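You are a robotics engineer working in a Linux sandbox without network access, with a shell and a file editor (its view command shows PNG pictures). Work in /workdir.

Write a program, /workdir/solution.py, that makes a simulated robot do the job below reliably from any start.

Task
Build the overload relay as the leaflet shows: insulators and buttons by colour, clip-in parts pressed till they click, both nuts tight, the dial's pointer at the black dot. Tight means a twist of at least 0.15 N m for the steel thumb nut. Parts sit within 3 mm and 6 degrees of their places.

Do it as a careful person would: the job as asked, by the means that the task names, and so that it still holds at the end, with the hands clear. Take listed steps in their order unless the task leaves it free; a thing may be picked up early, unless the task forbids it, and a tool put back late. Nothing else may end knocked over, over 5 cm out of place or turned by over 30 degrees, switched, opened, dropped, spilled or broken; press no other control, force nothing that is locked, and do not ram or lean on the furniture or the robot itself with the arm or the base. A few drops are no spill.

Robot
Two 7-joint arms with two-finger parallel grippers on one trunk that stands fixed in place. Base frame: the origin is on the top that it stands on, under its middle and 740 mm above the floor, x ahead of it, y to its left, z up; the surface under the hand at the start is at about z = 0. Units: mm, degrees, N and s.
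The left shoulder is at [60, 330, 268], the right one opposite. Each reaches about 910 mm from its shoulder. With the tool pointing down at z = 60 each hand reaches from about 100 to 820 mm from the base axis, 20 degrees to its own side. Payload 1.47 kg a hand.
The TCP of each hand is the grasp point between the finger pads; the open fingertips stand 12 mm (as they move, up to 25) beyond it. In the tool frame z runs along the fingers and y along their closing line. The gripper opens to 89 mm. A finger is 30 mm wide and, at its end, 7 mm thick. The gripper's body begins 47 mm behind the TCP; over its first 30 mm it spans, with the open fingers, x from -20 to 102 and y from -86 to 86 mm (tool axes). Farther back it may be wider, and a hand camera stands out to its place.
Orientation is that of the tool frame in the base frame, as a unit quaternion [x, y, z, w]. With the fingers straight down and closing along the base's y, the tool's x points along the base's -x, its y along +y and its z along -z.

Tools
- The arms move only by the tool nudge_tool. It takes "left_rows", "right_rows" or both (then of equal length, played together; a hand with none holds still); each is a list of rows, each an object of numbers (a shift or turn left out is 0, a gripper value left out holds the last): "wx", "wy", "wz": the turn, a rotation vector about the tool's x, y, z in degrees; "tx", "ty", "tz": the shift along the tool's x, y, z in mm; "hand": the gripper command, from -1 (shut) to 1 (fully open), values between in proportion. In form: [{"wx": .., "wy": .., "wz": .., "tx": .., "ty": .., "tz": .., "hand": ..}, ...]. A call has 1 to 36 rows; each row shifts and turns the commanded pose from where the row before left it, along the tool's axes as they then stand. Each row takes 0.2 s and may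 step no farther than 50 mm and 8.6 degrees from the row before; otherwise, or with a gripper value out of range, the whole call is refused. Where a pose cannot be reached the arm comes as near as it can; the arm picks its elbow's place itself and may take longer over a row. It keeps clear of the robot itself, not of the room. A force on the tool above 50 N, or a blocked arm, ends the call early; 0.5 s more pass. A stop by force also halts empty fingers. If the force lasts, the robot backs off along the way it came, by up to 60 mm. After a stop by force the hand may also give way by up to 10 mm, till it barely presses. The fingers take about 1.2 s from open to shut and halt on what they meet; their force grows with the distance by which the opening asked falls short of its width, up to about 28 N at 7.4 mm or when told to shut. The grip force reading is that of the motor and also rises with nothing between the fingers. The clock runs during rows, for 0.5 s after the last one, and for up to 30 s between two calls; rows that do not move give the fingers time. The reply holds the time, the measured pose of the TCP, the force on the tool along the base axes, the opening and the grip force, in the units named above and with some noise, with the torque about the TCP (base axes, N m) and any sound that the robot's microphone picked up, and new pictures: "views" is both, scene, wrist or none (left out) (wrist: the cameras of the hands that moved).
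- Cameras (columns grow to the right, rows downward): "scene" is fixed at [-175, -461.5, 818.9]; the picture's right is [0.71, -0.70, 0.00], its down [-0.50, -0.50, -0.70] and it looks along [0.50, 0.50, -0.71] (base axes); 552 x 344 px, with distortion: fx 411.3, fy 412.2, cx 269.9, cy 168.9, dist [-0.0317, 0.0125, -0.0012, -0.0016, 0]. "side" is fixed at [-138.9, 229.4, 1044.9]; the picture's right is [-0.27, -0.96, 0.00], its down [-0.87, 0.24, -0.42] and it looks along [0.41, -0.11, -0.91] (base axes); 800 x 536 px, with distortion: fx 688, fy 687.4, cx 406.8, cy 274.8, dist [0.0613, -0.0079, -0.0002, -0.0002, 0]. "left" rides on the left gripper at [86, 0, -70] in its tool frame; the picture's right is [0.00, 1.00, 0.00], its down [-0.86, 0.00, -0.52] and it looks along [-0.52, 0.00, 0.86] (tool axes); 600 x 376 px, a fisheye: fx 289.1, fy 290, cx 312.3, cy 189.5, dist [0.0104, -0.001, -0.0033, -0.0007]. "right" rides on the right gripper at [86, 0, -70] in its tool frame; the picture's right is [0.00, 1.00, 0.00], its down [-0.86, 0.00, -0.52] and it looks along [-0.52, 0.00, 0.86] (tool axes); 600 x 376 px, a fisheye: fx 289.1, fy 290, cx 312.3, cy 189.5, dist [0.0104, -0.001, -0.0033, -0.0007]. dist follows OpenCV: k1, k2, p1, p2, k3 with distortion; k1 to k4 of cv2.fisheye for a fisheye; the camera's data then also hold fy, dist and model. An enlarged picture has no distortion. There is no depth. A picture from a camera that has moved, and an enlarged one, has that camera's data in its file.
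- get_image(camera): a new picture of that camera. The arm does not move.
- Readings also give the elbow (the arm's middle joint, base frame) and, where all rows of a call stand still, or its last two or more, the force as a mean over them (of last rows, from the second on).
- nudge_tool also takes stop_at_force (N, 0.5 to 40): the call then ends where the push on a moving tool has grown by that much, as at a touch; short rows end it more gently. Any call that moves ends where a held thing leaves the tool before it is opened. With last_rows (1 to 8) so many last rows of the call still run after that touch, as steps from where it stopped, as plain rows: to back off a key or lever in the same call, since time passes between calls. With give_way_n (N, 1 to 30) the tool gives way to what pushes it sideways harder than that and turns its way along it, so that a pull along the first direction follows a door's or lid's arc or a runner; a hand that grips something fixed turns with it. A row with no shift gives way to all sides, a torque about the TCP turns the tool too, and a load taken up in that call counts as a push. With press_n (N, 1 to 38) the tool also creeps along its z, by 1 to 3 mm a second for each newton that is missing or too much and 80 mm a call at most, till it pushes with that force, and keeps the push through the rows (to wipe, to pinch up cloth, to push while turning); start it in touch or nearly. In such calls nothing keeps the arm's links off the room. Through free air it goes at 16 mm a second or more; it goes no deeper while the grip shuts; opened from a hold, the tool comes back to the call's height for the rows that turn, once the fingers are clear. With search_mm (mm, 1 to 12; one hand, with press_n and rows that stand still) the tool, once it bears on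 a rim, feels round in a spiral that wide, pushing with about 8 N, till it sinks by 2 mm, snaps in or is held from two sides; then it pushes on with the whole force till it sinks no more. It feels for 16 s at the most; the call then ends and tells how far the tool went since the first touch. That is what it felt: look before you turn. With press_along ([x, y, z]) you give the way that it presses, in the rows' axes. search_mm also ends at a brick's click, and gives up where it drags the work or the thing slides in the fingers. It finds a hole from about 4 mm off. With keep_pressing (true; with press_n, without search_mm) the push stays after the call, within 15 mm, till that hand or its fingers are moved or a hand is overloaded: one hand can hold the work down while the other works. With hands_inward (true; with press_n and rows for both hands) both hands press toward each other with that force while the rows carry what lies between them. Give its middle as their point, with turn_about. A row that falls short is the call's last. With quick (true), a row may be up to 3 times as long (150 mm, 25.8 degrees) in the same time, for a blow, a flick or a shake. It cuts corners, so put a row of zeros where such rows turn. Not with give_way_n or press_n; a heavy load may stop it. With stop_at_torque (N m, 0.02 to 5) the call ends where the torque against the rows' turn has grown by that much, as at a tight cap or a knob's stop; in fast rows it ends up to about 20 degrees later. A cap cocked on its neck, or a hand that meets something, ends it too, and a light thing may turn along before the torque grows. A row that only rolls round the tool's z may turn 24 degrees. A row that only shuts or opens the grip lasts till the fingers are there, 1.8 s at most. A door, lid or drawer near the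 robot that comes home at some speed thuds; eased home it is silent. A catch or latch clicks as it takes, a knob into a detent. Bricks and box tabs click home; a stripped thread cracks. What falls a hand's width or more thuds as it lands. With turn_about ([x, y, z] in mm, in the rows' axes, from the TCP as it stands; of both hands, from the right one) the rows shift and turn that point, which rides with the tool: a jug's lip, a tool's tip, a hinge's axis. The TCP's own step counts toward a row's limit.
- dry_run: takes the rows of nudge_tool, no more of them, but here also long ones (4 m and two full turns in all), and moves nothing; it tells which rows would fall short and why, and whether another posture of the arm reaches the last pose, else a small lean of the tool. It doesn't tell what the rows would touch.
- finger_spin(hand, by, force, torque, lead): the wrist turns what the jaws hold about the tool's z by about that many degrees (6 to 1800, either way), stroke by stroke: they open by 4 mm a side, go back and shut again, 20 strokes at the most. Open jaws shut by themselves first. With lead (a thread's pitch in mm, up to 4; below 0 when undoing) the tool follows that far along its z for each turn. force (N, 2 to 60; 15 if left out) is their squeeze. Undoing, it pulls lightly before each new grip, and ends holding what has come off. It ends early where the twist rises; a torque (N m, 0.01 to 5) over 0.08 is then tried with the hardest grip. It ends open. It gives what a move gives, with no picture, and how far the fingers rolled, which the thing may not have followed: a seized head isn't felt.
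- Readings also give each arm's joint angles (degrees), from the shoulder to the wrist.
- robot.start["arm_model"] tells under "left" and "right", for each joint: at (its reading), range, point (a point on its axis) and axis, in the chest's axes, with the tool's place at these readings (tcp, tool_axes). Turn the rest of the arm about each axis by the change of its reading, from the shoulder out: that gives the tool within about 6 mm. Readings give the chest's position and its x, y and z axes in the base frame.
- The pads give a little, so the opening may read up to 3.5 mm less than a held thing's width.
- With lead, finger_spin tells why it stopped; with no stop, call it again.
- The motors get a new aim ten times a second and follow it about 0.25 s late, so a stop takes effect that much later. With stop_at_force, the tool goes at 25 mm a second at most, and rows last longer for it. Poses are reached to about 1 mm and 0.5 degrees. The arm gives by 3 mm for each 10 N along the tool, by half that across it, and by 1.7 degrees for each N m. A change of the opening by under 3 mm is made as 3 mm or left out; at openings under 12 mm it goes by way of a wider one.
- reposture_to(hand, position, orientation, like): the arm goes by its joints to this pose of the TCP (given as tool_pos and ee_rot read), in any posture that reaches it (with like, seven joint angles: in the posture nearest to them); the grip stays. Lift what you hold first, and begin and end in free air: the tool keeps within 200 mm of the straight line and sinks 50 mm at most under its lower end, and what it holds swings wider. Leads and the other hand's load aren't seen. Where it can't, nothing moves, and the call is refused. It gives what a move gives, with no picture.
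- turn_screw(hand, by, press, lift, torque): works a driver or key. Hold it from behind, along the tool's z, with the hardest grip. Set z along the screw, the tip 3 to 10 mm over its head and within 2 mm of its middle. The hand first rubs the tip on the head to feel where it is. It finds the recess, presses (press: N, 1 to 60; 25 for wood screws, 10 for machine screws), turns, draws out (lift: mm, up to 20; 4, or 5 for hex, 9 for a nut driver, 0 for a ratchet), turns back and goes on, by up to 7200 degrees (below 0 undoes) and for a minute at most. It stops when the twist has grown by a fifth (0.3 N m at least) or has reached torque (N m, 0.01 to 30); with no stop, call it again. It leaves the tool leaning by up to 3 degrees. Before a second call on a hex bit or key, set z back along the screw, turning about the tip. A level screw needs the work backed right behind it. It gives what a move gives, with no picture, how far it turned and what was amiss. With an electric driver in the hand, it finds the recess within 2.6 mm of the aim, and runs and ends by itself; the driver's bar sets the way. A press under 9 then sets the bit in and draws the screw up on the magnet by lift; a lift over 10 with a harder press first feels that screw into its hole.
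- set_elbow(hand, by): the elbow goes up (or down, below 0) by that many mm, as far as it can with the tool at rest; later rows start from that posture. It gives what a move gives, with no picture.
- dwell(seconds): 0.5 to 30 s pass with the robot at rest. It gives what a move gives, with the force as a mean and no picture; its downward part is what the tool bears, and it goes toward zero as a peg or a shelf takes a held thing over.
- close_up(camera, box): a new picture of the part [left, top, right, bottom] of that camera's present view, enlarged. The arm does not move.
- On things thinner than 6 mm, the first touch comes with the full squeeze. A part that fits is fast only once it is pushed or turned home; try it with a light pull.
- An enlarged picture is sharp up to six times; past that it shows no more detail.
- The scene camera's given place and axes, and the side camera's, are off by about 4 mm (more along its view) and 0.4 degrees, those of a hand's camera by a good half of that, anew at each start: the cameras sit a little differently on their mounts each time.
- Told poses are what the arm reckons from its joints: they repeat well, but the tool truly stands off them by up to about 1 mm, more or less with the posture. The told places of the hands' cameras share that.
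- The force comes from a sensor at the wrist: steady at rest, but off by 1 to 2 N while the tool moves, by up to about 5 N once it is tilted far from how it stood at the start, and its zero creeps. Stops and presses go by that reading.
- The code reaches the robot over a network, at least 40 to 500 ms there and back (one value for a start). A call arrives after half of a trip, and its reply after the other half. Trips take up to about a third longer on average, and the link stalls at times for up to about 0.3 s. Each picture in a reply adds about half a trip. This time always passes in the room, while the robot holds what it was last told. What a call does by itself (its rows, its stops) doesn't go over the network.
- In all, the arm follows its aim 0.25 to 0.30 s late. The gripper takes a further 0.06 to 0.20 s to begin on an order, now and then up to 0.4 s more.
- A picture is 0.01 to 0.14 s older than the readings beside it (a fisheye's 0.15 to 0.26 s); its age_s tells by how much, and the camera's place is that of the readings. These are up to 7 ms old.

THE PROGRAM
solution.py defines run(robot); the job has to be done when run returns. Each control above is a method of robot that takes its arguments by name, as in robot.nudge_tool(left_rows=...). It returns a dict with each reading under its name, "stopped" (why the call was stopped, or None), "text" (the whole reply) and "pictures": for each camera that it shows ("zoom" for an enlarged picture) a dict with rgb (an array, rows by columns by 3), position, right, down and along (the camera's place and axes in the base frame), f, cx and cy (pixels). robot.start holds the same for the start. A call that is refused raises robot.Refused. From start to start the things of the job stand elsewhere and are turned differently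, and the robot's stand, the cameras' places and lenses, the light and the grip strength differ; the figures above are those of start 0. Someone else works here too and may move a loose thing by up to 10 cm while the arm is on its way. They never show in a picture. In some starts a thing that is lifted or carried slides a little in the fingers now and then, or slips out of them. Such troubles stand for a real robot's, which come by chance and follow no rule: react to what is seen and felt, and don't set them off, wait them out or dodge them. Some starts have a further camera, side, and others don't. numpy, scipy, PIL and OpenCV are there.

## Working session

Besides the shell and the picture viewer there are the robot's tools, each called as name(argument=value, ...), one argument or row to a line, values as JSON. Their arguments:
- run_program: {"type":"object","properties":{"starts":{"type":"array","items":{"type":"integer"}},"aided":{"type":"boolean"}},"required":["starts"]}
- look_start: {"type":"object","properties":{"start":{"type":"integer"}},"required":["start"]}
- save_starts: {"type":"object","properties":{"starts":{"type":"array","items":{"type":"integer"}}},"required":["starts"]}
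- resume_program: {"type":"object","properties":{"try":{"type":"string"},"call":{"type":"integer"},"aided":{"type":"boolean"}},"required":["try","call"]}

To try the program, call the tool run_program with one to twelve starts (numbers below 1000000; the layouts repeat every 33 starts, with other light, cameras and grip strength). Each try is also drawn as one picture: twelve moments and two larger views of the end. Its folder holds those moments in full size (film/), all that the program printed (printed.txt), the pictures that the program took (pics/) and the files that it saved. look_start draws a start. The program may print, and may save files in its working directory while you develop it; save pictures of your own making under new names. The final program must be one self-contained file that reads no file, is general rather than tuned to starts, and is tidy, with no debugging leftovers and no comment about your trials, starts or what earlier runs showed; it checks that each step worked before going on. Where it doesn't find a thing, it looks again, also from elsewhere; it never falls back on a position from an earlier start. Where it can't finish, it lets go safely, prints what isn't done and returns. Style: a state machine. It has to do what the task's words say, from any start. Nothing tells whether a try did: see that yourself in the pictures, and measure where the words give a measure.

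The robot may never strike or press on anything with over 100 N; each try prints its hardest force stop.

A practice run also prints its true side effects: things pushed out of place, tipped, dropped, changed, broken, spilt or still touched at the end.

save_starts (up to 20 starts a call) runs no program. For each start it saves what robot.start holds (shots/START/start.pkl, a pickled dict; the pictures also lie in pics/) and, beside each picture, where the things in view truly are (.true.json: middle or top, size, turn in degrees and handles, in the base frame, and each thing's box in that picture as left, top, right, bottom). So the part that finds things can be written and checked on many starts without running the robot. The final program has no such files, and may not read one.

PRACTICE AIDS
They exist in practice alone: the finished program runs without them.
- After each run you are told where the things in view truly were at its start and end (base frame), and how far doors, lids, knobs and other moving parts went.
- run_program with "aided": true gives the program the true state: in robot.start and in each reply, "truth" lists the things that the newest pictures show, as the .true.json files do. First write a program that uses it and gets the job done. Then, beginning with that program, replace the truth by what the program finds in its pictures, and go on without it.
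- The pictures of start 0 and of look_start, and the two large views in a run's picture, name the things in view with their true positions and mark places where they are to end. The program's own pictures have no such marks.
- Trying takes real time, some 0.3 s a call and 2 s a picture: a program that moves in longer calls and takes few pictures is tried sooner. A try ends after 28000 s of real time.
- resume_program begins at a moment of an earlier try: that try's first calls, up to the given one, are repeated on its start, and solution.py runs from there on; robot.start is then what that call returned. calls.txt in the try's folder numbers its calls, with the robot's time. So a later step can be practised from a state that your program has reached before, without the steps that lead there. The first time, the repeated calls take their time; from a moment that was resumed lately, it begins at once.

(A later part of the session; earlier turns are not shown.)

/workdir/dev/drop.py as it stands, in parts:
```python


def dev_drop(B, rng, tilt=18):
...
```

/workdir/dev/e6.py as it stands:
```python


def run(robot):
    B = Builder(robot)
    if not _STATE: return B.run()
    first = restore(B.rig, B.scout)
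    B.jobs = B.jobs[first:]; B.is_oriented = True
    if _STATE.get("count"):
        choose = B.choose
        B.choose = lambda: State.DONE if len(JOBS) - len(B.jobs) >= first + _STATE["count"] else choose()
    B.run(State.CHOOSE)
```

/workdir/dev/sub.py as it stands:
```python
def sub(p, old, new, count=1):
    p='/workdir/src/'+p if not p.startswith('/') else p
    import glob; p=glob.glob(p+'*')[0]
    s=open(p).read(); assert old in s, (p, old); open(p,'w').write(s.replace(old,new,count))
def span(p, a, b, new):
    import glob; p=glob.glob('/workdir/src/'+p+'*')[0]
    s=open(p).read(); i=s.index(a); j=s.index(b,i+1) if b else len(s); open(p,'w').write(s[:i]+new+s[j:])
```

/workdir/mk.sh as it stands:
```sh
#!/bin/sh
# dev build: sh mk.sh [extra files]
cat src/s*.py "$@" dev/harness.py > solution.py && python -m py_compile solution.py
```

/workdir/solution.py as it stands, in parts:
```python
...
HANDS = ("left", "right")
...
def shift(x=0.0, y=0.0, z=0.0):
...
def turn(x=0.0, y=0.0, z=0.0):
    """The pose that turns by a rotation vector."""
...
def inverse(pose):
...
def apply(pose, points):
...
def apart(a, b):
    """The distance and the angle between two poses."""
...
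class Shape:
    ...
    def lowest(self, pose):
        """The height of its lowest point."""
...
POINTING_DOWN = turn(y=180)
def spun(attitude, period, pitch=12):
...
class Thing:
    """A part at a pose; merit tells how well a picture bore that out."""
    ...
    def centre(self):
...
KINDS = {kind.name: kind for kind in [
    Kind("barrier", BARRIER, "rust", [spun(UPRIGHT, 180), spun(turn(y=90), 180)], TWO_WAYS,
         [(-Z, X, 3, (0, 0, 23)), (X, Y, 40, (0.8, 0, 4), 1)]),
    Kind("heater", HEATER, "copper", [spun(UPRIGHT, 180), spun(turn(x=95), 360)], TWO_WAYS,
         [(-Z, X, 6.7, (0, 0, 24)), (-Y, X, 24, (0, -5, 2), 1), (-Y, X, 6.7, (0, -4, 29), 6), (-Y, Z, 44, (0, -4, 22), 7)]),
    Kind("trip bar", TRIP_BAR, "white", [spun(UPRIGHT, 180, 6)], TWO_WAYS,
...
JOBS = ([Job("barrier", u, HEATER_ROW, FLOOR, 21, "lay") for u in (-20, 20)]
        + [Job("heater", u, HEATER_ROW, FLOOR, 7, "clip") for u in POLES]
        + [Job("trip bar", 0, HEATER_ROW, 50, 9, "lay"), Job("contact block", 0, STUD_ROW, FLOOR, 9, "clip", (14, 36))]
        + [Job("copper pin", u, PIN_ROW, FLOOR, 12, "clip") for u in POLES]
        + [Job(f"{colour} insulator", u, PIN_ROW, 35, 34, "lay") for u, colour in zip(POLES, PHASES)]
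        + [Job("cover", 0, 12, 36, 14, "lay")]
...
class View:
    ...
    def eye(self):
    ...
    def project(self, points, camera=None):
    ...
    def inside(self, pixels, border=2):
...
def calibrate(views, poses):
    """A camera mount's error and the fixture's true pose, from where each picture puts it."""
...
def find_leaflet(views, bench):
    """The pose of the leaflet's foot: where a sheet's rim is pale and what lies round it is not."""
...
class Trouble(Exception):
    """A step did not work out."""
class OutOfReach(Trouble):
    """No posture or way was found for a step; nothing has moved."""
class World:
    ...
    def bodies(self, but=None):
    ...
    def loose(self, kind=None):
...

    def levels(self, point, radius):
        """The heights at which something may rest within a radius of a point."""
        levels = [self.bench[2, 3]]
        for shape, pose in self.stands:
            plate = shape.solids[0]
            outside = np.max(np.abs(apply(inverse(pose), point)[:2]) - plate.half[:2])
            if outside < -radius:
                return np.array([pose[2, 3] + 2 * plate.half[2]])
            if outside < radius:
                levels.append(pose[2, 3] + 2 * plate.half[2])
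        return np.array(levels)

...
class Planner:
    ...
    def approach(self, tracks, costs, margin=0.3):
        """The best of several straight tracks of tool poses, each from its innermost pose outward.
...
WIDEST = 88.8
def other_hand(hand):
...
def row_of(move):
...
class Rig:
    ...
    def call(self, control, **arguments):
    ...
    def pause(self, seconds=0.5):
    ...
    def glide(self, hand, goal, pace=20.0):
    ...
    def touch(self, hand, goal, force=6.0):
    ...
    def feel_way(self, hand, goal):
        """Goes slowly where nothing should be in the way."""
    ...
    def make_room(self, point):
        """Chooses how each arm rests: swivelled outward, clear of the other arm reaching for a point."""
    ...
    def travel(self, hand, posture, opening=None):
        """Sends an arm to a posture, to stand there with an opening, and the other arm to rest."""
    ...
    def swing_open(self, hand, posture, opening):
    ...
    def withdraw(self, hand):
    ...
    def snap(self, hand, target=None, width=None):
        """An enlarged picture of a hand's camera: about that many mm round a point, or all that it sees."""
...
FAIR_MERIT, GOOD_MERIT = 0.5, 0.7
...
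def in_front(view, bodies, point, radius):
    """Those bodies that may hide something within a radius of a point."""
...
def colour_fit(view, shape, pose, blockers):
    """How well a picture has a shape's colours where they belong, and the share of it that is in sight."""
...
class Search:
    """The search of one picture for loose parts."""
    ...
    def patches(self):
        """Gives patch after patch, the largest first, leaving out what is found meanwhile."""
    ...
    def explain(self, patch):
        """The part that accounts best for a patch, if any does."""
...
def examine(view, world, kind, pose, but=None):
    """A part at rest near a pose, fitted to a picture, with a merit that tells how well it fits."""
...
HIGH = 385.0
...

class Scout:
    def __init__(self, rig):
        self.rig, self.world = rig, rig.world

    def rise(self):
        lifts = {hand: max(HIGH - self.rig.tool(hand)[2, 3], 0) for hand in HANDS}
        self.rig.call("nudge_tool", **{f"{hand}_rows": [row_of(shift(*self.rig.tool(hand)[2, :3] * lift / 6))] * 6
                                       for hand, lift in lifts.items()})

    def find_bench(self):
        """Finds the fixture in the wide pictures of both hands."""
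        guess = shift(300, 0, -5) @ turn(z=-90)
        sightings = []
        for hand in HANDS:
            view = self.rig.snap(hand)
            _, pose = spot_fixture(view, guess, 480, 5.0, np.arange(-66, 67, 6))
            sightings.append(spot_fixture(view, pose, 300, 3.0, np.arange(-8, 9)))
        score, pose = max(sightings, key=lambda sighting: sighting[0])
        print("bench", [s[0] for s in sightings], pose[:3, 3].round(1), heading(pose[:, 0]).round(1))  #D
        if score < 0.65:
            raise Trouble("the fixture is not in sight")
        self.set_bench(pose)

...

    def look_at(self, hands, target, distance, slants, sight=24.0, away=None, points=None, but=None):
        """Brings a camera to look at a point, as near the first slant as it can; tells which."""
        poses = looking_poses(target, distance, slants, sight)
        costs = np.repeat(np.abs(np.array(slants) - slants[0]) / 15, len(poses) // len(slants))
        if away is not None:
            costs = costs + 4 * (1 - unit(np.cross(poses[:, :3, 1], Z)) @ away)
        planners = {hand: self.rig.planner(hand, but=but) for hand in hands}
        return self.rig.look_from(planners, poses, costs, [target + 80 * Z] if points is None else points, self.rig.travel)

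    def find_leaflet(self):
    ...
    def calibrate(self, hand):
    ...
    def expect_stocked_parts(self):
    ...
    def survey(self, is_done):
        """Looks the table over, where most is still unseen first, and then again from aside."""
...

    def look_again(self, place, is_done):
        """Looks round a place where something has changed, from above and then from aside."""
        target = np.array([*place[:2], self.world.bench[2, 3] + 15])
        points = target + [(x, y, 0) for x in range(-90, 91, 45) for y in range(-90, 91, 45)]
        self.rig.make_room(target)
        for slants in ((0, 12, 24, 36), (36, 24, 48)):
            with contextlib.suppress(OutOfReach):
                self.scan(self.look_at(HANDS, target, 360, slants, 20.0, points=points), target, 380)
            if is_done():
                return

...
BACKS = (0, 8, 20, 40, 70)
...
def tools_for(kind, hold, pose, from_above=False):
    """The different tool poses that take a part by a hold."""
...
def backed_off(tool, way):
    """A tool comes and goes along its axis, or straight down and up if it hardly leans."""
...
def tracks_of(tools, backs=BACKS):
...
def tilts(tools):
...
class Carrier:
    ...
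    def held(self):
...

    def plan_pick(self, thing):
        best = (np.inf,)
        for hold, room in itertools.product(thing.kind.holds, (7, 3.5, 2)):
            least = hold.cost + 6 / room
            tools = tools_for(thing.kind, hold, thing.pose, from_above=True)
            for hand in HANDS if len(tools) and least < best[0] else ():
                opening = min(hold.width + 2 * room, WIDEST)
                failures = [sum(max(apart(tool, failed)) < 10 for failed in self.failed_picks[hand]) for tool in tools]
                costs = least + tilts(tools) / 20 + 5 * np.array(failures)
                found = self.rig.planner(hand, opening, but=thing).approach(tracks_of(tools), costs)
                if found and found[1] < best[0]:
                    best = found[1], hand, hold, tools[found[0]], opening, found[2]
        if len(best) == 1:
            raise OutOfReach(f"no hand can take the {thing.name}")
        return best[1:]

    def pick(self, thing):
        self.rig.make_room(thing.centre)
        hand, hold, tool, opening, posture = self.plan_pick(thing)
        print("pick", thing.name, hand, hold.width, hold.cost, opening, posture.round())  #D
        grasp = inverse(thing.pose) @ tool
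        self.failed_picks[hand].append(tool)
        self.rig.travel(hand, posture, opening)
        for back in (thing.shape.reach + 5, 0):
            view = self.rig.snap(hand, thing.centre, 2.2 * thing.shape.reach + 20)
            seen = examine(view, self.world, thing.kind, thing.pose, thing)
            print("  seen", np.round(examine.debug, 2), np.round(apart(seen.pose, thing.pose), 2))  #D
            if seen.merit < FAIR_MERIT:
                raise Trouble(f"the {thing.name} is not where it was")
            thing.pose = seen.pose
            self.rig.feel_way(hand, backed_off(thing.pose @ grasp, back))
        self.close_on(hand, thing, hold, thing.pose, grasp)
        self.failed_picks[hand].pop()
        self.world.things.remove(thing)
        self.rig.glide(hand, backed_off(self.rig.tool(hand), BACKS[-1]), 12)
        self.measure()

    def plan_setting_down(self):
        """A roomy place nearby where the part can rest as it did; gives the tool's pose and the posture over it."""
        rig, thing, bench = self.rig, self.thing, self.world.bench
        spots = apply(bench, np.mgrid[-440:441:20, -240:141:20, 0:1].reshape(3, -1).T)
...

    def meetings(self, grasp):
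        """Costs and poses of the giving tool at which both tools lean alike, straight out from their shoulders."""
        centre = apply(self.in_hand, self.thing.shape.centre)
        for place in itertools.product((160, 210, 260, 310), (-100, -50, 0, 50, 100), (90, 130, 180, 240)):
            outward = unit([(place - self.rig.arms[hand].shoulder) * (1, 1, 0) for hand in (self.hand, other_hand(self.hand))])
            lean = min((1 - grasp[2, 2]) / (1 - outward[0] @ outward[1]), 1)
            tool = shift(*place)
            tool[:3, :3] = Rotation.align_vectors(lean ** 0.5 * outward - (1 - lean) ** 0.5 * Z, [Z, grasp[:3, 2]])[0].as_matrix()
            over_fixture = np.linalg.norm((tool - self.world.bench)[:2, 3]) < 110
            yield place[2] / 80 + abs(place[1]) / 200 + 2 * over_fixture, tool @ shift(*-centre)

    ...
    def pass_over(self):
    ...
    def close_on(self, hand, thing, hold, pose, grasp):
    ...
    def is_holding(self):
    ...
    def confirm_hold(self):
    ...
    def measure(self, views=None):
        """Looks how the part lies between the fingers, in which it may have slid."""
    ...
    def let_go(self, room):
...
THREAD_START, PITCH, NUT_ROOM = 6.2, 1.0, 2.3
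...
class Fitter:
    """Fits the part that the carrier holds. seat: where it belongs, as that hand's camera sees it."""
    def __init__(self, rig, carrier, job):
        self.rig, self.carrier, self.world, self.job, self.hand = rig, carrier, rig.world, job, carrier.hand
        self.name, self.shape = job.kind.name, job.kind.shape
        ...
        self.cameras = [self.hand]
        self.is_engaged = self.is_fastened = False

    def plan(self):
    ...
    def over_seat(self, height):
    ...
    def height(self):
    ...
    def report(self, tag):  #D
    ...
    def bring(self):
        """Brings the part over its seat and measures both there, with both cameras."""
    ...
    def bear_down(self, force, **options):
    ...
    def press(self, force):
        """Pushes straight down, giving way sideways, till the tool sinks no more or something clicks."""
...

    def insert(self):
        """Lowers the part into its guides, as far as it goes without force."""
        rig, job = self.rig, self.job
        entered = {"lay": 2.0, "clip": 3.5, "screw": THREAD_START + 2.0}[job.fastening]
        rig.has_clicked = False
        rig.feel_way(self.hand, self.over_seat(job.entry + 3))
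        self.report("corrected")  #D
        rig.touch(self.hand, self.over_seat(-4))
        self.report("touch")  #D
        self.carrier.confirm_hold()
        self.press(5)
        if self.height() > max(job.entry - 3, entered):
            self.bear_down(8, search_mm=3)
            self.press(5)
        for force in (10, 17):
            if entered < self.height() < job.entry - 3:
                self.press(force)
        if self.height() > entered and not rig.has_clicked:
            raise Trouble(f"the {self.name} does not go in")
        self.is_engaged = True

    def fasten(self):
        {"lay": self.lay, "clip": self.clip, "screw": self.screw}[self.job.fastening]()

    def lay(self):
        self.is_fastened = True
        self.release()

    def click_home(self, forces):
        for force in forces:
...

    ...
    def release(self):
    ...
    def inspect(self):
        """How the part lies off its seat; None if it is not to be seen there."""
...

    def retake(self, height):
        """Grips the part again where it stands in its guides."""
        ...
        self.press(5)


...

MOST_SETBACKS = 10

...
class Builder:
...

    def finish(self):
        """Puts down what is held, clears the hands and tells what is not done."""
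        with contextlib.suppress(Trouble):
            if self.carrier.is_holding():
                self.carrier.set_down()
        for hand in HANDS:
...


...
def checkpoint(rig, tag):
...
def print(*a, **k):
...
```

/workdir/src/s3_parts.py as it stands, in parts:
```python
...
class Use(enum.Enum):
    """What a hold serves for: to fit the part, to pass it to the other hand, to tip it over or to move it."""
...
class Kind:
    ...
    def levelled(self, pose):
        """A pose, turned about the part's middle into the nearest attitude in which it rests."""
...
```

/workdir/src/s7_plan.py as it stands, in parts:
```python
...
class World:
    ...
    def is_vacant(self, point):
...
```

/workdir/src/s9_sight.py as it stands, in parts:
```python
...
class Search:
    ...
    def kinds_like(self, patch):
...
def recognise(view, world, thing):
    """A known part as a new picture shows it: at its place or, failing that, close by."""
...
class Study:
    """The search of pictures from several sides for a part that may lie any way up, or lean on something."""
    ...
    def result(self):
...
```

```bash
cd /workdir && PYTHONPATH=dev python - <<'EOF'
from sub import *
sub('s7','''    def levels(self''','''    def missing(self):
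        """The kinds of which not all parts have been seen for sure."""
        return {kind for kind in KINDS.values() if sum(job.kind is kind for job in JOBS)
                > sum(thing.kind is kind and thing.merit > GOOD_MERIT for thing in self.things)}

    def neighbours(self, thing):
        """The loose parts that lie close to a part, the nearest first."""
        gaps = {other: thing.shape.distance(apply(inverse(thing.pose) @ other.pose, other.shape.point)).min()
                for other in self.loose() if other is not thing}
        return sorted((other for other in gaps if gaps[other] < 45), key=gaps.get)

    def levels(self''')
span('sa','    def __init__(self, rig):','    def find_bench','''    def __init__(self, rig):
        self.rig, self.world = rig, rig.world
        self.sways = itertools.cycle([(0, 0), (-90, 0), (0, 70), (0, -140), (90, 70)])
        self.lost, self.dismissed = set(), []

    def rise(self):
        """Lifts both hands, each time to another place."""
        sway, rows = next(self.sways), {}
        for hand in HANDS:
            tool = self.rig.tool(hand)
            way = np.array([*sway, max(HIGH - tool[2, 3], 0)])
            rows[f"{hand}_rows"] = [row_of(shift(*way @ tool[:3, :3] / 6))] * 6
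        self.rig.call("nudge_tool", **rows)

''')
sub('sa','class Scout:\n','class Scout:\n    """lost: the kinds of which a part may have fallen; dismissed: what was taken for such a part, wrongly."""\n\n')
sub('sa',', points=None, but=None):',', points=None):')
sub('sa','self.rig.planner(hand, but=but)','self.rig.planner(hand)')
span('sa','    def look_again',None,'''    def recover_lost(self, place, is_done):
        """Looks for what is missing: round a place, from above and from aside, and then everywhere."""
        self.lost, self.dismissed = self.world.missing(), []
        target = np.array([*place[:2], self.world.bench[2, 3] + 15])
        points = target + [(x, y, 0) for x in range(-90, 91, 45) for y in range(-90, 91, 45)]
        for slants in ((0, 12, 24, 36), (36, 24, 48)):
            with contextlib.suppress(OutOfReach):
                self.rig.make_room(target)
                self.scan(self.look_at(HANDS, target, 360, slants, 20.0, points=points), target, 380)
            if not self.world.missing():
                return
        self.survey(is_done)

    def is_in_doubt(self, view, thing):
        blockers = in_front(view, self.world.bodies(thing), thing.centre, thing.shape.reach)
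        return (view.inside(view.project(thing.centre)) and colour_fit(view, thing.shape, thing.pose, blockers)[1] > 0.8
                and (thing.merit < GOOD_MERIT or examine(view, self.world, thing.kind, thing.pose, thing).merit < FAIR_MERIT))

    def scan(self, hand, target, width):
        """Brings the world up to date with what a hand's camera shows round a point."""
        view, world = self.rig.snap(hand, target, width), self.world
        doubted, suspects = [thing for thing in world.loose() if self.is_in_doubt(view, thing)], []
        world.things = [thing for thing in world.things if thing not in doubted]
        for patch in Search(view, world).patches():
            closer = Search(self.rig.snap(hand, patch.spot, max(1.3 * patch.extent + 30, 130)), world)
            for detail in closer.patches():
                thing = closer.explain(detail, self.lost)
                if thing:
                    print("found", thing.name, thing.centre.round(1), thing.pose[2, :3].round(2), round(thing.merit, 2))  #D
                    world.things.append(thing)
                    suspects.append(thing)
                else:
                    suspects += [Thing(kind, shift(*detail.spot - kind.shape.centre), 0) for kind in closer.kinds_like(detail)]
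        for thing in doubted:
            print("doubted", thing.name, thing.centre.round(), round(thing.merit, 2), thing.kind in world.missing(), world.is_vacant(thing.centre))  #D
            if thing.kind in world.missing() and world.is_vacant(thing.centre):
                world.things.append(thing)
        for suspect in sorted(suspects, key=lambda thing: -thing.merit):
            is_new = all(other.kind is not suspect.kind or apart(other.pose, suspect.pose)[0] > 15 for other in self.dismissed)
            if suspect.kind in self.lost and (suspect in world.things or is_new and suspect.kind in world.missing()):
                self.study(suspect)
        return view

    def study(self, suspect):
        """Looks from three sides at what may be a fallen part."""
        rig, world, place, reach = self.rig, self.world, suspect.centre, suspect.shape.reach
        points = place + reach * np.array([X, -X, Y, -Y])
        hands, views = HANDS, []
        rig.make_room(place)
        for bearing in (0, 120, 240):
            with contextlib.suppress(OutOfReach):
                hands = [self.look_at(hands, place, 200 + reach, (35, 25, 45), away=turn(z=bearing)[:3, 0], points=points)]
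                views.append(rig.snap(*hands, place, 3 * reach + 30))
        world.things = [thing for thing in world.things if thing is not suspect]
        studied = Study(views, world, suspect.kind, place).result() if len(views) > 1 else suspect
        best = studied if studied.merit > FAIR_MERIT and world.is_vacant(studied.centre) else suspect
        (world.things if best.merit > FAIR_MERIT else self.dismissed).append(best)


''')
span('sb','    def plan_pick','    def meetings','''    def plan_pick(self, thing):
        """The hand, hold, tool pose and opening to take a part with, and the posture over it."""
        self.rig.make_room(thing.centre)
        best = (np.inf,)
        for hold, room in itertools.product(thing.kind.holds, (7, 3.5, 2)):
            least = hold.cost + 6 / room
            tools = tools_for(thing.kind, hold, thing.pose)
            tools = tools[tilts(tools) < 50]
            for hand in HANDS if len(tools) and least < best[0] else ():
                opening = min(hold.width + 2 * room, WIDEST)
                failures = [sum(max(apart(tool, failed)) < 10 for failed in self.failed_picks[hand]) for tool in tools]
                costs = least + tilts(tools) / 20 + 5 * np.array(failures)
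                found = self.rig.planner(hand, opening, but=thing).approach(tracks_of(tools), costs)
                if found and found[1] < best[0]:
                    best = found[1], hand, hold, tools[found[0]], opening, found[2]
        if len(best) == 1:
            raise OutOfReach(f"no hand can take the {thing.name}")
        return best[1:]

    def pick(self, thing, hand, hold, tool, opening, posture):
        print("pick", thing.name, hand, hold.use.name, hold.width, round(hold.cost, 1), opening, posture.round())  #D
        grasp = inverse(thing.pose) @ tool
        self.failed_picks[hand].append(tool)
        self.rig.travel(hand, posture, opening)
        for back in (thing.shape.reach + 5, 0):
            seen = recognise(self.rig.snap(hand, thing.centre, 2.2 * thing.shape.reach + 20), self.world, thing)
            print("  seen", round(seen.merit, 2), np.round(examine.debug, 2), np.round(apart(seen.pose, thing.pose), 2))  #D
            if seen.merit < FAIR_MERIT:
                raise Trouble(f"the {thing.name} is not where it was")
            thing.pose = seen.pose
            self.rig.feel_way(hand, backed_off(thing.pose @ grasp, back))
        self.close_on(hand, thing, hold, thing.pose, grasp)
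        self.failed_picks[hand].pop()
        self.world.things.remove(thing)
        self.rig.glide(hand, backed_off(self.rig.tool(hand), BACKS[-1]), 12)
        self.measure()

    def resting_attitude(self):
        """How the held part is best set down: with the tool upright, or leaning so that the part tips onto its base."""
        kind = self.thing.kind
        if self.hold.use is Use.TIP:
            return POINTING_DOWN @ turn(y=60) @ self.in_hand
        return min((group[0] @ likeness for group in kind.attitudes for likeness in kind.likenesses),
                   key=lambda attitude: (attitude @ self.grasp)[2, 2])

    def plan_setting_down(self):
        """A roomy place nearby; gives the tool's pose there and the posture over it."""
        rig, shape, bench = self.rig, self.thing.shape, self.world.bench
        spots = apply(bench, np.mgrid[-440:441:20, -240:141:20, 0:1].reshape(3, -1).T)
        keep_off = (self.world.bodies(), shape.reach), (self.world.leaflet, 60), (self.world.robot_posts, 110)
        room = np.min([body.distance(apply(inverse(pose), spots)) - least for bodies, least in keep_off for body, pose in bodies]
                      + [np.linalg.norm((spots - arm.shoulder)[:, :2], axis=1) - 240 for arm in rig.arms.values()], 0)
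        costs = np.linalg.norm(spots - rig.tool(self.hand)[:3, 3], axis=1) / 150 - np.minimum(room, 45) / 10
        planner = rig.planner(self.hand, min(self.hold.width + 10, WIDEST))
        attitude = self.resting_attitude()
        resting = shift(*-apply(attitude, shape.centre)[:2], -shape.lowest(attitude)) @ attitude
        for spot in spots[room > 8][np.argsort(costs[room > 8])][:80]:
            tools = shift(*spot) @ np.array(spun(resting, 360, 30)) @ inverse(self.in_hand)
            found = planner.approach([[shift(z=rise) @ tool for rise in (2, 30, 70)] for tool in tools], np.zeros(len(tools)))
            if found and found[1] < 3:
                return tools[found[0]], found[2]
        raise OutOfReach(f"there is no room to set the {self.thing.name} down")

    def set_down(self):
        """Sets the part on the table, where it will have to be looked at anew."""
        rig, hand, thing = self.rig, self.hand, self.thing
        tool, posture = self.plan_setting_down()
        resting = tool @ self.in_hand
        rig.travel(hand, posture)
        with contextlib.suppress(Trouble):
            self.measure()
        rig.glide(hand, shift(z=45) @ resting @ inverse(self.in_hand))
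        rig.touch(hand, shift(z=-8) @ resting @ inverse(self.in_hand), 3.0)
        print("  set down", resting[:3, 3].round(), (self.held - resting)[2, 3], rig.posture(hand).round())  #D
        self.confirm_hold()
        self.let_go(5)
        self.world.things.append(Thing(thing.kind, thing.kind.levelled(resting), FAIR_MERIT))
        rig.glide(hand, shift(z=BACKS[-1]) @ rig.tool(hand), 12)

''')
span('sc','    def insert(self):','    def click_home','''    def insert(self):
        self.rig.feel_way(self.hand, self.over_seat(self.job.entry + 3))
        self.report("corrected")  #D
        self.sink()

    def sink(self):
        """Lowers the part in its guides, as far as it goes without force."""
        rig, job = self.rig, self.job
        entered = {"lay": 2.0, "clip": 3.5, "screw": THREAD_START + 2.0}[job.fastening]
        rig.touch(self.hand, self.over_seat(-4))
        self.report("touch")  #D
        self.carrier.confirm_hold()
        self.press(5)
        if self.height() > max(job.entry - 3, entered):
            self.bear_down(8, search_mm=3)
            self.press(5)
        for force in (10, 17):
            if entered < self.height() < job.entry - 3:
                self.press(force)
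        if self.height() > entered and not rig.has_clicked:
            raise Trouble(f"the {self.name} does not go in")
        self.is_engaged = True

    def fasten(self):
        {"lay": self.release, "clip": self.clip, "screw": self.screw}[self.job.fastening]()

''')
sub('sc','''        self.is_engaged = self.is_fastened = False
''','''        self.is_engaged, self.is_fastened = False, job.fastening == "lay"
        rig.has_clicked = False
        self.ih = carrier.in_hand  #D
''')
span('sc','    def retake',None,'''    def is_over_seat(self):
        return np.linalg.norm((self.rig.tool(self.hand) - self.seat)[:2, 3]) < 50

    def come_back(self):
        self.rig.swing_open(self.hand, self.hover, self.carrier.hold.width + 2 * self.room)

    def retake(self, offset):
        """Grips the part again where it stands in its guides."""
        carrier, pose = self.carrier, self.seat @ offset
        self.come_back()
        self.rig.feel_way(self.hand, pose @ carrier.grasp)
        carrier.close_on(self.hand, carrier.thing, carrier.hold, pose, carrier.grasp)
        self.ih = carrier.in_hand  #D
        self.sink()


''')
span('sd','MOST_SETBACKS = 10','    def finish(self):','''MOST_SETBACKS, MOST_TRIES_IN_HAND = 16, 3


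class State(enum.Enum):
    LOOK_ROUND, CHOOSE, SEARCH, PICK, REGRIP, SET_DOWN, AIM, INSERT, FASTEN, CHECK, RECOVER, FINISH, DONE = range(13)


class Builder:
    """Each state is a method that does its step and gives the next state; any trouble leads to RECOVER."""

    def __init__(self, robot):
        self.rig = Rig(robot)
        self.world, self.scout, self.carrier = self.rig.world, Scout(self.rig), Carrier(self.rig)
        self.jobs = list(JOBS)
        self.thing = self.plan = self.fitter = self.last_place = None
        self.is_oriented, self.setbacks, self.tries_in_hand = False, 0, 0

    def run(self, state=State.LOOK_ROUND):
        while state is not State.DONE:
            if self.setbacks > MOST_SETBACKS:
                state = State.FINISH
            try:
                state = getattr(self, state.name.lower())()
            except Trouble as trouble:
                print(f"{state.name}: {trouble}")
                print("   text:", self.rig.reading["stopped"], self.rig.reading.get("heard"))  #D
                self.setbacks += 1
                state = State.RECOVER

    def candidates(self):
        return sorted(self.world.loose(self.jobs[0].kind), key=lambda thing: -thing.merit)

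    def look_round(self):
        self.scout.rise()
        self.scout.find_bench()
        hand = self.scout.find_leaflet()
        self.scout.calibrate(hand)
        self.scout.calibrate(other_hand(hand))
        self.scout.expect_stocked_parts()
        self.is_oriented, self.last_place = True, self.world.bench[:3, 3]
        self.scout.survey(lambda: not self.world.missing())
        return State.CHOOSE

    def choose(self):
        """Chooses a part for the next job or, if no hand can take one, a part that lies in the way."""
        if not self.jobs:
            return State.FINISH
        checkpoint(self.rig, len(JOBS) - len(self.jobs))  #D
        if not self.candidates():
            return State.SEARCH
        self.thing = self.candidates()[0]
        self.last_place = self.thing.centre
        for thing in self.candidates() + self.world.neighbours(self.thing):
            with contextlib.suppress(OutOfReach):
                self.thing, self.plan, self.last_place = thing, self.carrier.plan_pick(thing), thing.centre
                return State.PICK
        self.setbacks += 3
        raise Trouble(f"no hand can take the {self.thing.name}")

    def search(self):
        self.scout.recover_lost(self.last_place, self.candidates)
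        if not self.candidates():
            self.setbacks += 5
            raise Trouble(f"no {self.jobs[0].kind.name} is to be seen")
        return State.CHOOSE

    def pick(self):
        self.tries_in_hand = 0
        self.carrier.pick(self.thing, *self.plan)
        return State.REGRIP

    def regrip(self):
        """Changes the hold on the part, by way of the other hand or the table, till it serves to fit it."""
        self.fitter = None
        if self.thing.kind is self.jobs[0].kind and self.tries_in_hand < MOST_TRIES_IN_HAND:
            with contextlib.suppress(OutOfReach):
                if self.carrier.hold.use is Use.PASS:
                    self.carrier.pass_over()
                if self.carrier.hold.use is Use.FIT:
                    self.fitter = Fitter(self.rig, self.carrier, self.jobs[0])
                    return State.AIM
        return State.SET_DOWN

    def set_down(self):
        self.carrier.set_down()
        self.setbacks, self.last_place = self.setbacks + 1, self.world.things[-1].centre
        return State.SEARCH

    def aim(self):
        self.fitter.bring()
        return State.INSERT

    def insert(self):
        self.fitter.insert()
        return State.FASTEN

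    def fasten(self):
        self.fitter.fasten()
        return State.CHECK

    def check(self):
        """A part that is home ends its job; one that stands in its guides is fastened again; any other is fetched anew."""
        fitter, job = self.fitter, self.jobs[0]
        offset = fitter.inspect()
        if offset is not None:
            distance, angle = apart(offset, np.eye(4))
            if fitter.is_fastened and distance < 2.5 and angle < 5:
                self.world.things.append(Thing(job.kind, self.world.bench @ fitter.place, is_fitted=True))
                self.jobs.pop(0)
                self.fitter, self.setbacks = None, 0
                return State.CHOOSE
            if np.hypot(*offset[:2, 3]) < 2.5 and angle < 5:
                self.setbacks += 3
                fitter.retake(offset)
                return State.FASTEN
            self.world.things.append(Thing(job.kind, fitter.seat @ offset))
        self.fitter, self.last_place = None, fitter.seat[:3, 3]
        raise Trouble(f"the {job.kind.name} does not sit in its place")

    def recover(self):
        """Finds out whether the part is still held, and gets the hands into free air."""
        carrier, fitter = self.carrier, self.fitter
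        self.rig.pause(1.5)
        if not self.is_oriented:
            return State.LOOK_ROUND
        self.leave_engaged_part()
        if carrier.hand and not carrier.is_holding():
            self.last_place = carrier.held[:3, 3]
            carrier.let_go(0)
        for hand in sorted(HANDS, key=lambda hand: hand == carrier.hand):
            self.rig.withdraw(hand)
        if carrier.is_holding():
            self.tries_in_hand += 1
            return State.REGRIP
        if fitter and fitter.is_over_seat():
            fitter.come_back()
            return State.CHECK
        self.fitter = None
        if self.thing in self.world.things:
            self.world.things.remove(self.thing)
        return State.SEARCH

    def leave_engaged_part(self):
        if self.fitter and self.fitter.is_engaged and self.carrier.hand:
            self.fitter.release()

''')
sub('sd','''        with contextlib.suppress(Trouble):
            if self.carrier.is_holding():''','''        with contextlib.suppress(Trouble):
            self.leave_engaged_part()
            if self.carrier.is_holding():''')
EOF
sh mk.sh dev/e6.py && python -m pyflakes solution.py 2>/dev/null | head; cat dev/t7.py | head -40; cat dev/truth.py | head -30
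```

```text
from vt import *
from truth import *
import json
def frame(s):
    T=truth(s); p=np.mean([t['centre'] for t in T if t['name']=='copper pin'],0); b=np.mean([t['centre'] for t in T if 'barrier' in t['name']],0)
    yaw=heading(p-b)-heading([195+289.5,-38-83])
    return shift(p[0],p[1],p[2]-35)@turn(z=yaw)@shift(-195,38)
def proj(P,X):
    v=(X-P['position'])@np.array([P['right'],P['down'],P['along']]).T
    f=v[...,:2]/np.maximum(v[...,2:],1); r2=np.minimum((f**2).sum(-1,keepdims=True),2); d=P['dist']
    return f*(1+d[0]*r2+d[1]*r2*r2)*[P['f'],P['fy']]+[P['cx'],P['cy']]
if __name__=='__main__':
    from scipy.optimize import least_squares
    P=json.load(open('../runs/004_start0/pics/002_zoom.json')); P['rgb']=np.zeros((538,800,3),np.uint8); v=View(P); F=frame(0)
    def corners(x): return apply(shift(x[0],x[1],2)@turn(z=x[2])@turn(x=x[3]),[(-x[4]/2,x[5],0),(x[4]/2,x[5],0),(x[4]/2,0,0),(-x[4]/2,0,0)])
    r=least_squares(lambda x:(v.project(apply(F,corners(x)))-[(36,162),(637,13),(697,386),(189,531)]).ravel(),[0,170,0,60,400,300]); print(r.x.round(1),r.fun.round(1),corners(r.x).round())
    ims=[];L=[]
    for s in [1,2,4,6,8,11,14,20,23,25,12,17,21,28,31]:
        F=frame(s); P=start(s)['pictures']['side']
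        u,w=np.meshgrid(np.arange(-700,700,3.6),np.arange(600,-500,-3.6)); im=P['rgb'].copy()
        cv2.polylines(im,[proj(P,apply(F,corners(r.x))).astype(np.int32)],True,(255,0,0),2)
        ims.append(cv2.remap(im,proj(P,apply(F,np.stack([u,w,0*u],-1))).astype(np.float32),None,1)); L.append(s)
        cv2.line(ims[-1],(0,int(200/3.6)),(400,int(200/3.6)),(0,255,0),1)
    sheet(ims,'/tmp/a.png',5,None,L)
    rel={}
    for s in range(33):
        for t in truth(s): rel.setdefault(t['name'],[]).append([*apply(inverse(frame(s)),t['centre']),t['tilt']])
    for n,a in rel.items(): a=np.array(a); print(n,a.min(0).round(),a.max(0).round(),(a[:,3]>0).sum(),len(a), (a[:,2]>15).sum())
import json,glob,pickle
def truth(s):
    seen={}
    for f in glob.glob(f'/workdir/shots/{s}/pics/*.true.json'):
        for t in json.load(open(f))['things']:
            seen[(t['name'],tuple(t.get('centre',t.get('top',[]))))]=t
    return [seen[k] for k in sorted(seen)]
def start(s): return pickle.load(open(f'/workdir/shots/{s}/start.pkl','rb'))
```

```bash
cd /workdir && cat > dev/e8.py <<'EOF'


def run(robot):
    B = Builder(robot); B.look_round()
    rng = np.random.default_rng(int(abs(B.world.bench[0, 3]) * 10))
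    B.candidates = lambda: B.world.loose(B.jobs[0].kind)[::-1]
    for name, count in [("thumb nut", 4), ("red button", 3), ("dial", 4), ("blue button", 3), ("copper pin", 2), ("barrier", 2), ("heater", 2), ("contact block", 2), ("yellow insulator", 1)]:
        B.jobs = [next(j for j in JOBS if j.kind.name == name)]; B.setbacks = 0; B.fitter = None
        left = [count]
        def aim():
            print("REACHED AIM", name, "setbacks", B.setbacks)
            B.fitter = None; B.setbacks = 0
            if not left[0]:
                left[0] = -1
                B.carrier.set_down(); B.world.things[-1].merit = 0.9
            if left[0] < 0:
                return State.DONE
            left[0] -= 1
            dev_drop(B, rng, 25)
            raise Trouble("dropped on purpose")
        B.aim = aim
        B.run(State.CHOOSE)
EOF
sh mk.sh dev/drop.py dev/e8.py; cat sum.sh
```

```text
#!/bin/sh
# sh sum.sh RUNNUMBER : troubles and outcome per start
for d in runs/$1_*; do echo "== $d"; grep -E "^\[[0-9]+\] ([A-Z_]+: |Not done|The relay|real |CHECKPOINT)|Error" $d/log.txt | awk '/CHECKPOINT/{j=$3;next}{print "j" j, $0}' | cut -c1-120 | head -${2:-14}; done
```

run_program(
  starts=[1,28,29,30],
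)

```text
start 1: the program ran to its end; ended at 3770 s after 2400 calls; force stops 0; side effects: none; picture: runs/031_start1/film.png
truly, at the start (base frame, mm): red insulator middle [120.0, -226.0, 5.0], turned 72.0 degrees; yellow insulator middle [194.0, -323.0, 5.0], turned -121.0 degrees; blue insulator middle [121.0, -154.0, 5.0], turned -161.0 degrees; red phase barrier middle [379.0, 242.0, 18.0], turned -88.0 degrees; red phase barrier middle [380.0, 198.0, 18.0], turned -88.0 degrees; white trip bar middle [435.0, 89.0, -3.0], turned -56.0 degrees; grey relay cover middle [485.0, -419.0, 13.0], turned -115.0 degrees; bimetal heater middle [166.0, 66.0, 2.0], turned 113.0 degrees; copper pin middle [275.0, -225.0, 28.0], turned -88.0 degrees; bimetal heater middle [410.0, -140.0, 2.0], turned -77.0 degrees; copper pin middle [277.0, -269.0, 28.0], turned -88.0 degrees; bimetal heater middle [121.0, -109.0, 2.0], turned -56.0 degrees; copper pin middle [278.0, -313.0, 28.0], turned -88.0 degrees; grey contact block middle [501.0, 297.0, 5.0], turned 28.0 degrees; steel thumb nut middle [191.0, -475.0, 0.0], turned -131.0 degrees; steel thumb nut middle [365.0, -354.0, 0.0], turned -53.0 degrees
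truly, at the end (base frame, mm): 
Not done: thumb nut
Not done: dial
n call
    self.reading = getattr(self.robot, control)(**arguments)
                   ~~~~~~~~~~~~~~~~~~~~~~~~~~~~^^^^^^^^^^^^^
  File "solution.py", line 2446, in method
    if self._n > 2400: raise SystemError("call cap")
                       ^^^^^^^^^^^^^^^^^^^^^^^^^^^^^
SystemError: call cap

start 28: the program ran to its end; ended at 4174 s after 2086 calls; force stops 0; side effects: none; picture: runs/031_start28/film.png
truly, at the start (base frame, mm): red insulator middle [73.0, -126.0, 8.0], turned 85.0 degrees; yellow insulator middle [287.0, -368.0, 8.0], turned 136.0 degrees; blue insulator middle [128.0, -215.0, 8.0], turned -3.0 degrees; red phase barrier middle [405.0, 249.0, 21.0], turned -97.0 degrees; red phase barrier middle [400.0, 205.0, 21.0], turned -97.0 degrees; white trip bar middle [313.0, 291.0, 0.0], turned 83.0 degrees; grey relay cover middle [325.0, -201.0, 15.0], turned 172.0 degrees; bimetal heater middle [222.0, 110.0, 5.0], turned -56.0 degrees; copper pin middle [232.0, -197.0, 31.0], turned -97.0 degrees; bimetal heater middle [147.0, -92.0, 5.0], turned -10.0 degrees; copper pin middle [227.0, -241.0, 31.0], turned -97.0 degrees; bimetal heater middle [234.0, 210.0, 5.0], turned 126.0 degrees; copper pin middle [222.0, -285.0, 31.0], turned -97.0 degrees; grey contact block middle [311.0, 112.0, 8.0], turned -146.0 degrees; steel thumb nut middle [174.0, -383.0, 2.0], turned -48.0 degrees; steel thumb nut middle [159.0, -447.0, 2.0], turned -139.0 degrees
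truly, at the end (base frame, mm): 
Not done: dial
Not done: blue button

start 29: the program ran to its end; ended at 3803 s after 2400 calls; force stops 0; side effects: none; picture: runs/031_start29/film.png
truly, at the start (base frame, mm): red insulator middle [259.0, -260.0, 9.0], turned -52.0 degrees; yellow insulator middle [111.0, -105.0, 9.0], turned -11.0 degrees; blue insulator middle [171.0, -56.0, 9.0], turned 104.0 degrees; red phase barrier middle [348.0, 360.0, 22.0], turned -84.0 degrees; red phase barrier middle [353.0, 316.0, 22.0], turned -84.0 degrees; white trip bar middle [130.0, 95.0, 1.0], turned 179.0 degrees; grey relay cover middle [379.0, -154.0, 16.0], turned 79.0 degrees; bimetal heater middle [405.0, 171.0, 6.0], turned 70.0 degrees; copper pin middle [280.0, -114.0, 32.0], turned -84.0 degrees; bimetal heater middle [430.0, 117.0, 6.0], turned 78.0 degrees; copper pin middle [284.0, -157.0, 32.0], turned -84.0 degrees; bimetal heater middle [162.0, 170.0, 6.0], turned -34.0 degrees; copper pin middle [289.0, -201.0, 32.0], turned -84.0 degrees; grey contact block middle [243.0, 296.0, 9.0], turned -97.0 degrees; steel thumb nut middle [166.0, -301.0, 3.0], turned -29.0 degrees; steel thumb nut middle [170.0, -441.0, 3.0], turned 156.0 degrees
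truly, at the end (base frame, mm): 
Not done: thumb nut
pe(int).tolist())["pictures"]["zoom"]
              ~~~~~~~~~~~~~~~~~~~^^^^^^^^^^^^^^^^^^^^^^^^^^^^^^^^^^^^^^^^^^^^^^^^^^^^^^^^^
  File "solution.py", line 2446, in method
    if self._n > 2400: raise SystemError("call cap")
                       ^^^^^^^^^^^^^^^^^^^^^^^^^^^^^
SystemError: call cap

start 30: the program ran to its end; ended at 3591 s after 2400 calls; force stops 0; side effects: none; picture: runs/031_start30/film.png
truly, at the start (base frame, mm): red insulator middle [155.0, -210.0, 10.0], turned -41.0 degrees; yellow insulator middle [165.0, -255.0, 5.0], turned -92.0 degrees; blue insulator middle [132.0, -129.0, 10.0], turned -100.0 degrees; red phase barrier middle [386.0, 297.0, 23.0], turned -92.0 degrees; red phase barrier middle [385.0, 253.0, 23.0], turned -92.0 degrees; white trip bar middle [121.0, 75.0, 2.0], turned 150.0 degrees; grey relay cover middle [367.0, -252.0, 18.0], turned 88.0 degrees; bimetal heater middle [195.0, -89.0, 7.0], turned 15.0 degrees; copper pin middle [247.0, -160.0, 33.0], turned -92.0 degrees; bimetal heater middle [421.0, 389.0, 7.0], turned -107.0 degrees; copper pin middle [245.0, -204.0, 33.0], turned -92.0 degrees; bimetal heater middle [171.0, 188.0, 7.0], turned 86.0 degrees; copper pin middle [243.0, -248.0, 33.0], turned -92.0 degrees; grey contact block middle [425.0, -78.0, 10.0], turned -99.0 degrees; steel thumb nut middle [278.0, -362.0, 5.0], turned -178.0 degrees; steel thumb nut middle [167.0, -369.0, 5.0], turned 40.0 degrees
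truly, at the end (base frame, mm): red insulator middle [155.0, -210.0, 10.0], turned -41.0 degrees; yellow insulator middle [165.0, -255.0, 5.0], turned -92.0 degrees; blue insulator middle [132.0, -129.0, 10.0], turned -100.0 degrees; red phase barrier middle [300.0, 169.0, 15.0], turned -120.0 degrees; red phase barrier middle [546.0, 258.0, 3.0], turned 147.0 degrees; white trip bar middle [121.0, 75.0, 2.0], turned 150.0 degrees; grey relay cover middle [319.0, -353.0, 18.0], turned -180.0 degrees; bimetal heater middle [195.0, -89.0, 7.0], turned 15.0 degrees; copper pin middle [247.0, -160.0, 33.0], turned -92.0 degrees; bimetal heater middle [421.0, 389.0, 7.0], turned -107.0 degrees; copper pin middle [367.0, -174.0, 25.0], turned -149.0 degrees; bimetal heater middle [212.0, 80.0, 11.0], turned -2.0 degrees; copper pin middle [453.0, -126.0, 4.0], turned 84.0 degrees; grey contact block middle [425.0, -78.0, 10.0], turned -99.0 degrees; steel thumb nut middle [663.0, -457.0, 9.0], turned -53.0 degrees; steel thumb nut middle [332.0, -252.0, 5.0], turned 1.0 degrees
Not done: thumb nut
Not done: dial
n call
    self.reading = getattr(self.robot, control)(**arguments)
                   ~~~~~~~~~~~~~~~~~~~~~~~~~~~~^^^^^^^^^^^^^
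  File "solution.py", line 2446, in method
    if self._n > 2400: raise SystemError("call cap")
                       ^^^^^^^^^^^^^^^^^^^^^^^^^^^^^
SystemError: call cap
```

```bash
cd /workdir; cat > ev.sh <<'EOF'
#!/bin/sh
# sh ev.sh RUNDIR from to : events
awk -v a=$2 -v b=$3 '{c=substr($1,2)+0} c>=a && c<=b' runs/$1/log.txt | grep -vE "text:|CHECKPOINT|gap |in hand|seen |calib|dropped on|fixture (left|right)|REFUSED|offered|forces" | sed -E 's/^(\[[0-9]+\] pick[^[]*)\[.*/\1/; s/ +/ /g' | cut -c1-110
EOF
sh ev.sh 031_start1 40 620
```

```text
[40] found heater [ 410.5 -141.4 3.4] [ 0.01 1. -0.09] 0.95
[41] found heater [166.9 64.5 3.4] [ 0.01 1. -0.1 ] 0.8
[42] found heater [ 121. -109.7 3.2] [-0.01 1. -0.08] 0.79
[42] found blue insulator [ 121.4 -154.9 6.1] [ 0.01 -0. 1. ] 0.99
[43] found red insulator [ 119.8 -227.5 6.1] [ 0.01 -0. 1. ] 0.96
[43] found blue button [ 173.1 -234.2 0.6] [ 0. -0. 1.] 0.8
[45] found red button [432.9 -48.3 0.6] [-0. -0. 1.] 0.85
[46] found yellow insulator [ 193.9 -324.1 6.2] [0.01 0. 1. ] 0.93
[51] found cover [ 484.6 -420.2 13.6] [0.01 0. 1. ] 0.82
[52] found dial [ 289.5 -459. 0. ] [-0.01 -0.01 1. ] 0.96
[53] found thumb nut [ 189.8 -475.5 0.1] [0.01 0. 1. ] 0.87
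[54] found thumb nut [ 364.8 -354.6 0.2] [0. 0. 1.] 0.96
[60] found contact block [501.5 297. 6.2] [-0. 1. -0.] 0.9
[61] pick thumb nut right FIT 21.3 0.0 35.3 
[74] REACHED AIM thumb nut setbacks 0
[75] DROP thumb nut [ 363. -357. 96.] 5 [-4. -9. 0.]
[84] found thumb nut [ 406.2 -395.9 0. ] [ 0. -0. 1.] 0.83
[97] studied thumb nut [ 407.1 -396.1 -3. ] [-0. -0. 1.] 0.83 0.3 -3.1
[97] pick thumb nut right MOVE 21.3 6.0 35.3 
[114] set down [ 379. -391. -5.] -5.033935233309222 [-13. 0. 2. 159. 1. 20. -12.]
[121] found thumb nut [ 380. -391.1 -0.1] [-0. 0. 1.] 1.0
[123] doubted thumb nut [ 379. -391. 1.] 0.5 False False
[132] studied thumb nut [ 380.6 -390.9 -2.7] [-0. -0. 1.] 0.82 0.2 -2.8
[132] pick thumb nut right FIT 21.3 4.0 35.3 
[149] set down [ 379. -391. -5.] -4.610572741387529 [ -7. 6. -2. 148. -3. 37. -8.]
[156] found thumb nut [ 379.3 -391.1 -0.1] [-0. 0. 1.] 1.0
[157] doubted thumb nut [ 379. -391. 1.] 0.5 False False
[166] studied thumb nut [ 379.9 -391.1 -3.1] [-0. 0. 1.] 0.81 0.2 -3.1
[166] pick thumb nut right MOVE 21.3 6.0 35.3 
[183] set down [ 379. -391. -5.] -4.492134417825582 [-14. -0. 3. 160. -1. 19. 6.]
[190] found thumb nut [ 379.1 -392. -0. ] [-0. 0. 1.] 1.0
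[191] doubted thumb nut [ 379. -391. 1.] 0.5 False False
[200] studied thumb nut [ 379.1 -391.1 -2.9] [-0. 0. 1.] 0.81 0.1 -2.9
[200] pick thumb nut right FIT 21.3 4.0 35.3 
[217] set down [ 379. -391. -5.] -4.632709945936696 [-12. 7. 3. 147. -4. 38. -7.]
[224] found thumb nut [ 379.7 -391.2 -0.1] [-0. 0. 1.] 1.0
[225] doubted thumb nut [ 379. -391. 1.] 0.5 False False
[234] studied thumb nut [ 380.1 -391.2 -2.9] [-0. -0. 1.] 0.81 0.1 -3.0
[234] pick thumb nut right MOVE 21.3 6.0 35.3 
[251] set down [ 379. -391. -5.] -5.101762722151648 [-11. 0. 1. 159. -1. 20. -10.]
[258] found thumb nut [ 380. -391.8 -0.1] [-0. 0. 1.] 1.0
[260] doubted thumb nut [ 379. -391. 1.] 0.5 False False
[269] studied thumb nut [ 380.5 -391.6 -2.9] [-0. 0. 1.] 0.81 0.1 -2.9
[269] pick thumb nut right MOVE 21.3 6.0 35.3 
[286] set down [ 379. -391. -5.] -4.958700740465375 [-10. -0. -0. 160. 1. 19. -12.]
[293] found thumb nut [ 379. -390.7 -0.1] [-0. 0. 1.] 1.0
[294] doubted thumb nut [ 379. -391. 1.] 0.5 False False
[303] studied thumb nut [ 379.5 -390.6 -2.9] [-0. -0. 1.] 0.81 0.1 -3.0
[303] pick thumb nut right MOVE 21.3 6.0 35.3 
[320] set down [ 379. -391. -5.] -5.0950162395410175 [-10. -0. -1. 160. 1. 18. -12.]
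[327] found thumb nut [ 379.2 -391.4 -0.1] [-0. 0. 1.] 1.0
[329] doubted thumb nut [ 379. -391. 1.] 0.5 False False
[338] studied thumb nut [ 379.7 -391.2 -3. ] [-0. -0. 1.] 0.82 0.2 -3.0
[338] pick thumb nut right MOVE 21.3 6.0 35.3 
[355] set down [ 379. -391. -5.] -4.864359009799475 [-12. 0. 1. 160. 2. 18. -28.]
[362] found thumb nut [ 378.9 -391.6 -0.1] [-0. 0. 1.] 1.0
[363] doubted thumb nut [ 379. -391. 1.] 0.5 False False
[372] studied thumb nut [ 379.6 -391.5 -2.7] [-0. -0. 1.] 0.81 0.1 -2.7
[372] pick thumb nut right FIT 21.3 4.0 35.3 
[389] set down [ 379. -391. -5.] -3.9789904926120485 [ -9. 7. -2. 147. 2. 38. 2.]
[396] found thumb nut [ 378.2 -391.6 -0. ] [-0. 0. 1.] 1.0
[397] doubted thumb nut [ 379. -391. 1.] 0.5 False False
[406] studied thumb nut [ 378.3 -390.7 -3. ] [-0. -0. 1.] 0.8 0.2 -3.0
[406] pick thumb nut right MOVE 21.3 6.0 35.3 
[423] set down [ 379. -391. -5.] -4.557440513955122 [-11. -0. -0. 160. 0. 18. -11.]
[430] found thumb nut [ 378.7 -392.2 -0.1] [-0. 0. 1.] 1.0
[431] doubted thumb nut [ 379. -391. 1.] 0.5 False False
[440] studied thumb nut [ 379.2 -391.9 -3. ] [-0. -0. 1.] 0.82 0.2 -3.0
[440] pick thumb nut right MOVE 21.3 6.0 35.3 
[457] set down [ 379. -391. -5.] -5.171185799037243 [-11. 0. 0. 160. -0. 19. 5.]
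[464] found thumb nut [ 379.2 -391.8 -0.1] [-0. 0. 1.] 1.0
[465] doubted thumb nut [ 379. -391. 1.] 0.5 False False
[474] studied thumb nut [ 379.1 -391.2 -2.9] [-0. -0. 1.] 0.81 0.1 -2.9
[474] pick thumb nut right MOVE 21.3 6.0 35.3 
[491] set down [ 379. -391. -5.] -4.692585396194563 [-14. -0. 3. 160. -0. 18. 4.]
[498] found thumb nut [ 379.1 -392.1 -0.1] [-0. 0. 1.] 1.0
[499] doubted thumb nut [ 379. -391. 1.] 0.5 False False
[508] studied thumb nut [ 379.3 -391.2 -3. ] [-0. 0. 1.] 0.82 0.1 -3.0
[508] pick thumb nut right MOVE 21.3 6.0 35.3 
[525] set down [ 379. -391. -5.] -4.414537943701923 [-12. 0. 2. 159. -0. 21. -10.]
[532] found thumb nut [ 378.2 -390. -0.1] [-0. 0. 1.] 1.0
[534] doubted thumb nut [ 379. -391. 1.] 0.5 False False
[543] studied thumb nut [ 378.6 -389.5 -2.9] [-0. 0. 1.] 0.8 0.2 -3.0
[543] pick thumb nut right MOVE 21.3 6.0 35.3 
[560] set down [ 379. -391. -5.] -5.244431733651641 [-13. -0. 2. 160. -0. 18. 5.]
[567] found thumb nut [ 380. -391.8 -0. ] [-0. 0. 1.] 1.0
[569] doubted thumb nut [ 379. -391. 1.] 0.5 False False
[578] studied thumb nut [ 380.2 -390.9 -2.8] [-0. -0. 1.] 0.82 0.2 -2.9
[578] pick thumb nut right FIT 21.3 4.0 35.3 
[595] set down [ 379. -391. -5.] -4.119260478560605 [-13. 6. 3. 148. -4. 38. -6.]
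[602] found thumb nut [ 378.9 -391.8 -0.1] [-0. 0. 1.] 1.0
[603] doubted thumb nut [ 379. -391. 1.] 0.5 False False
[612] studied thumb nut [ 379.8 -391.4 -2.8] [-0. 0. 1.] 0.82 0.1 -2.9
[612] pick thumb nut right MOVE 21.3 6.0 35.3 
```

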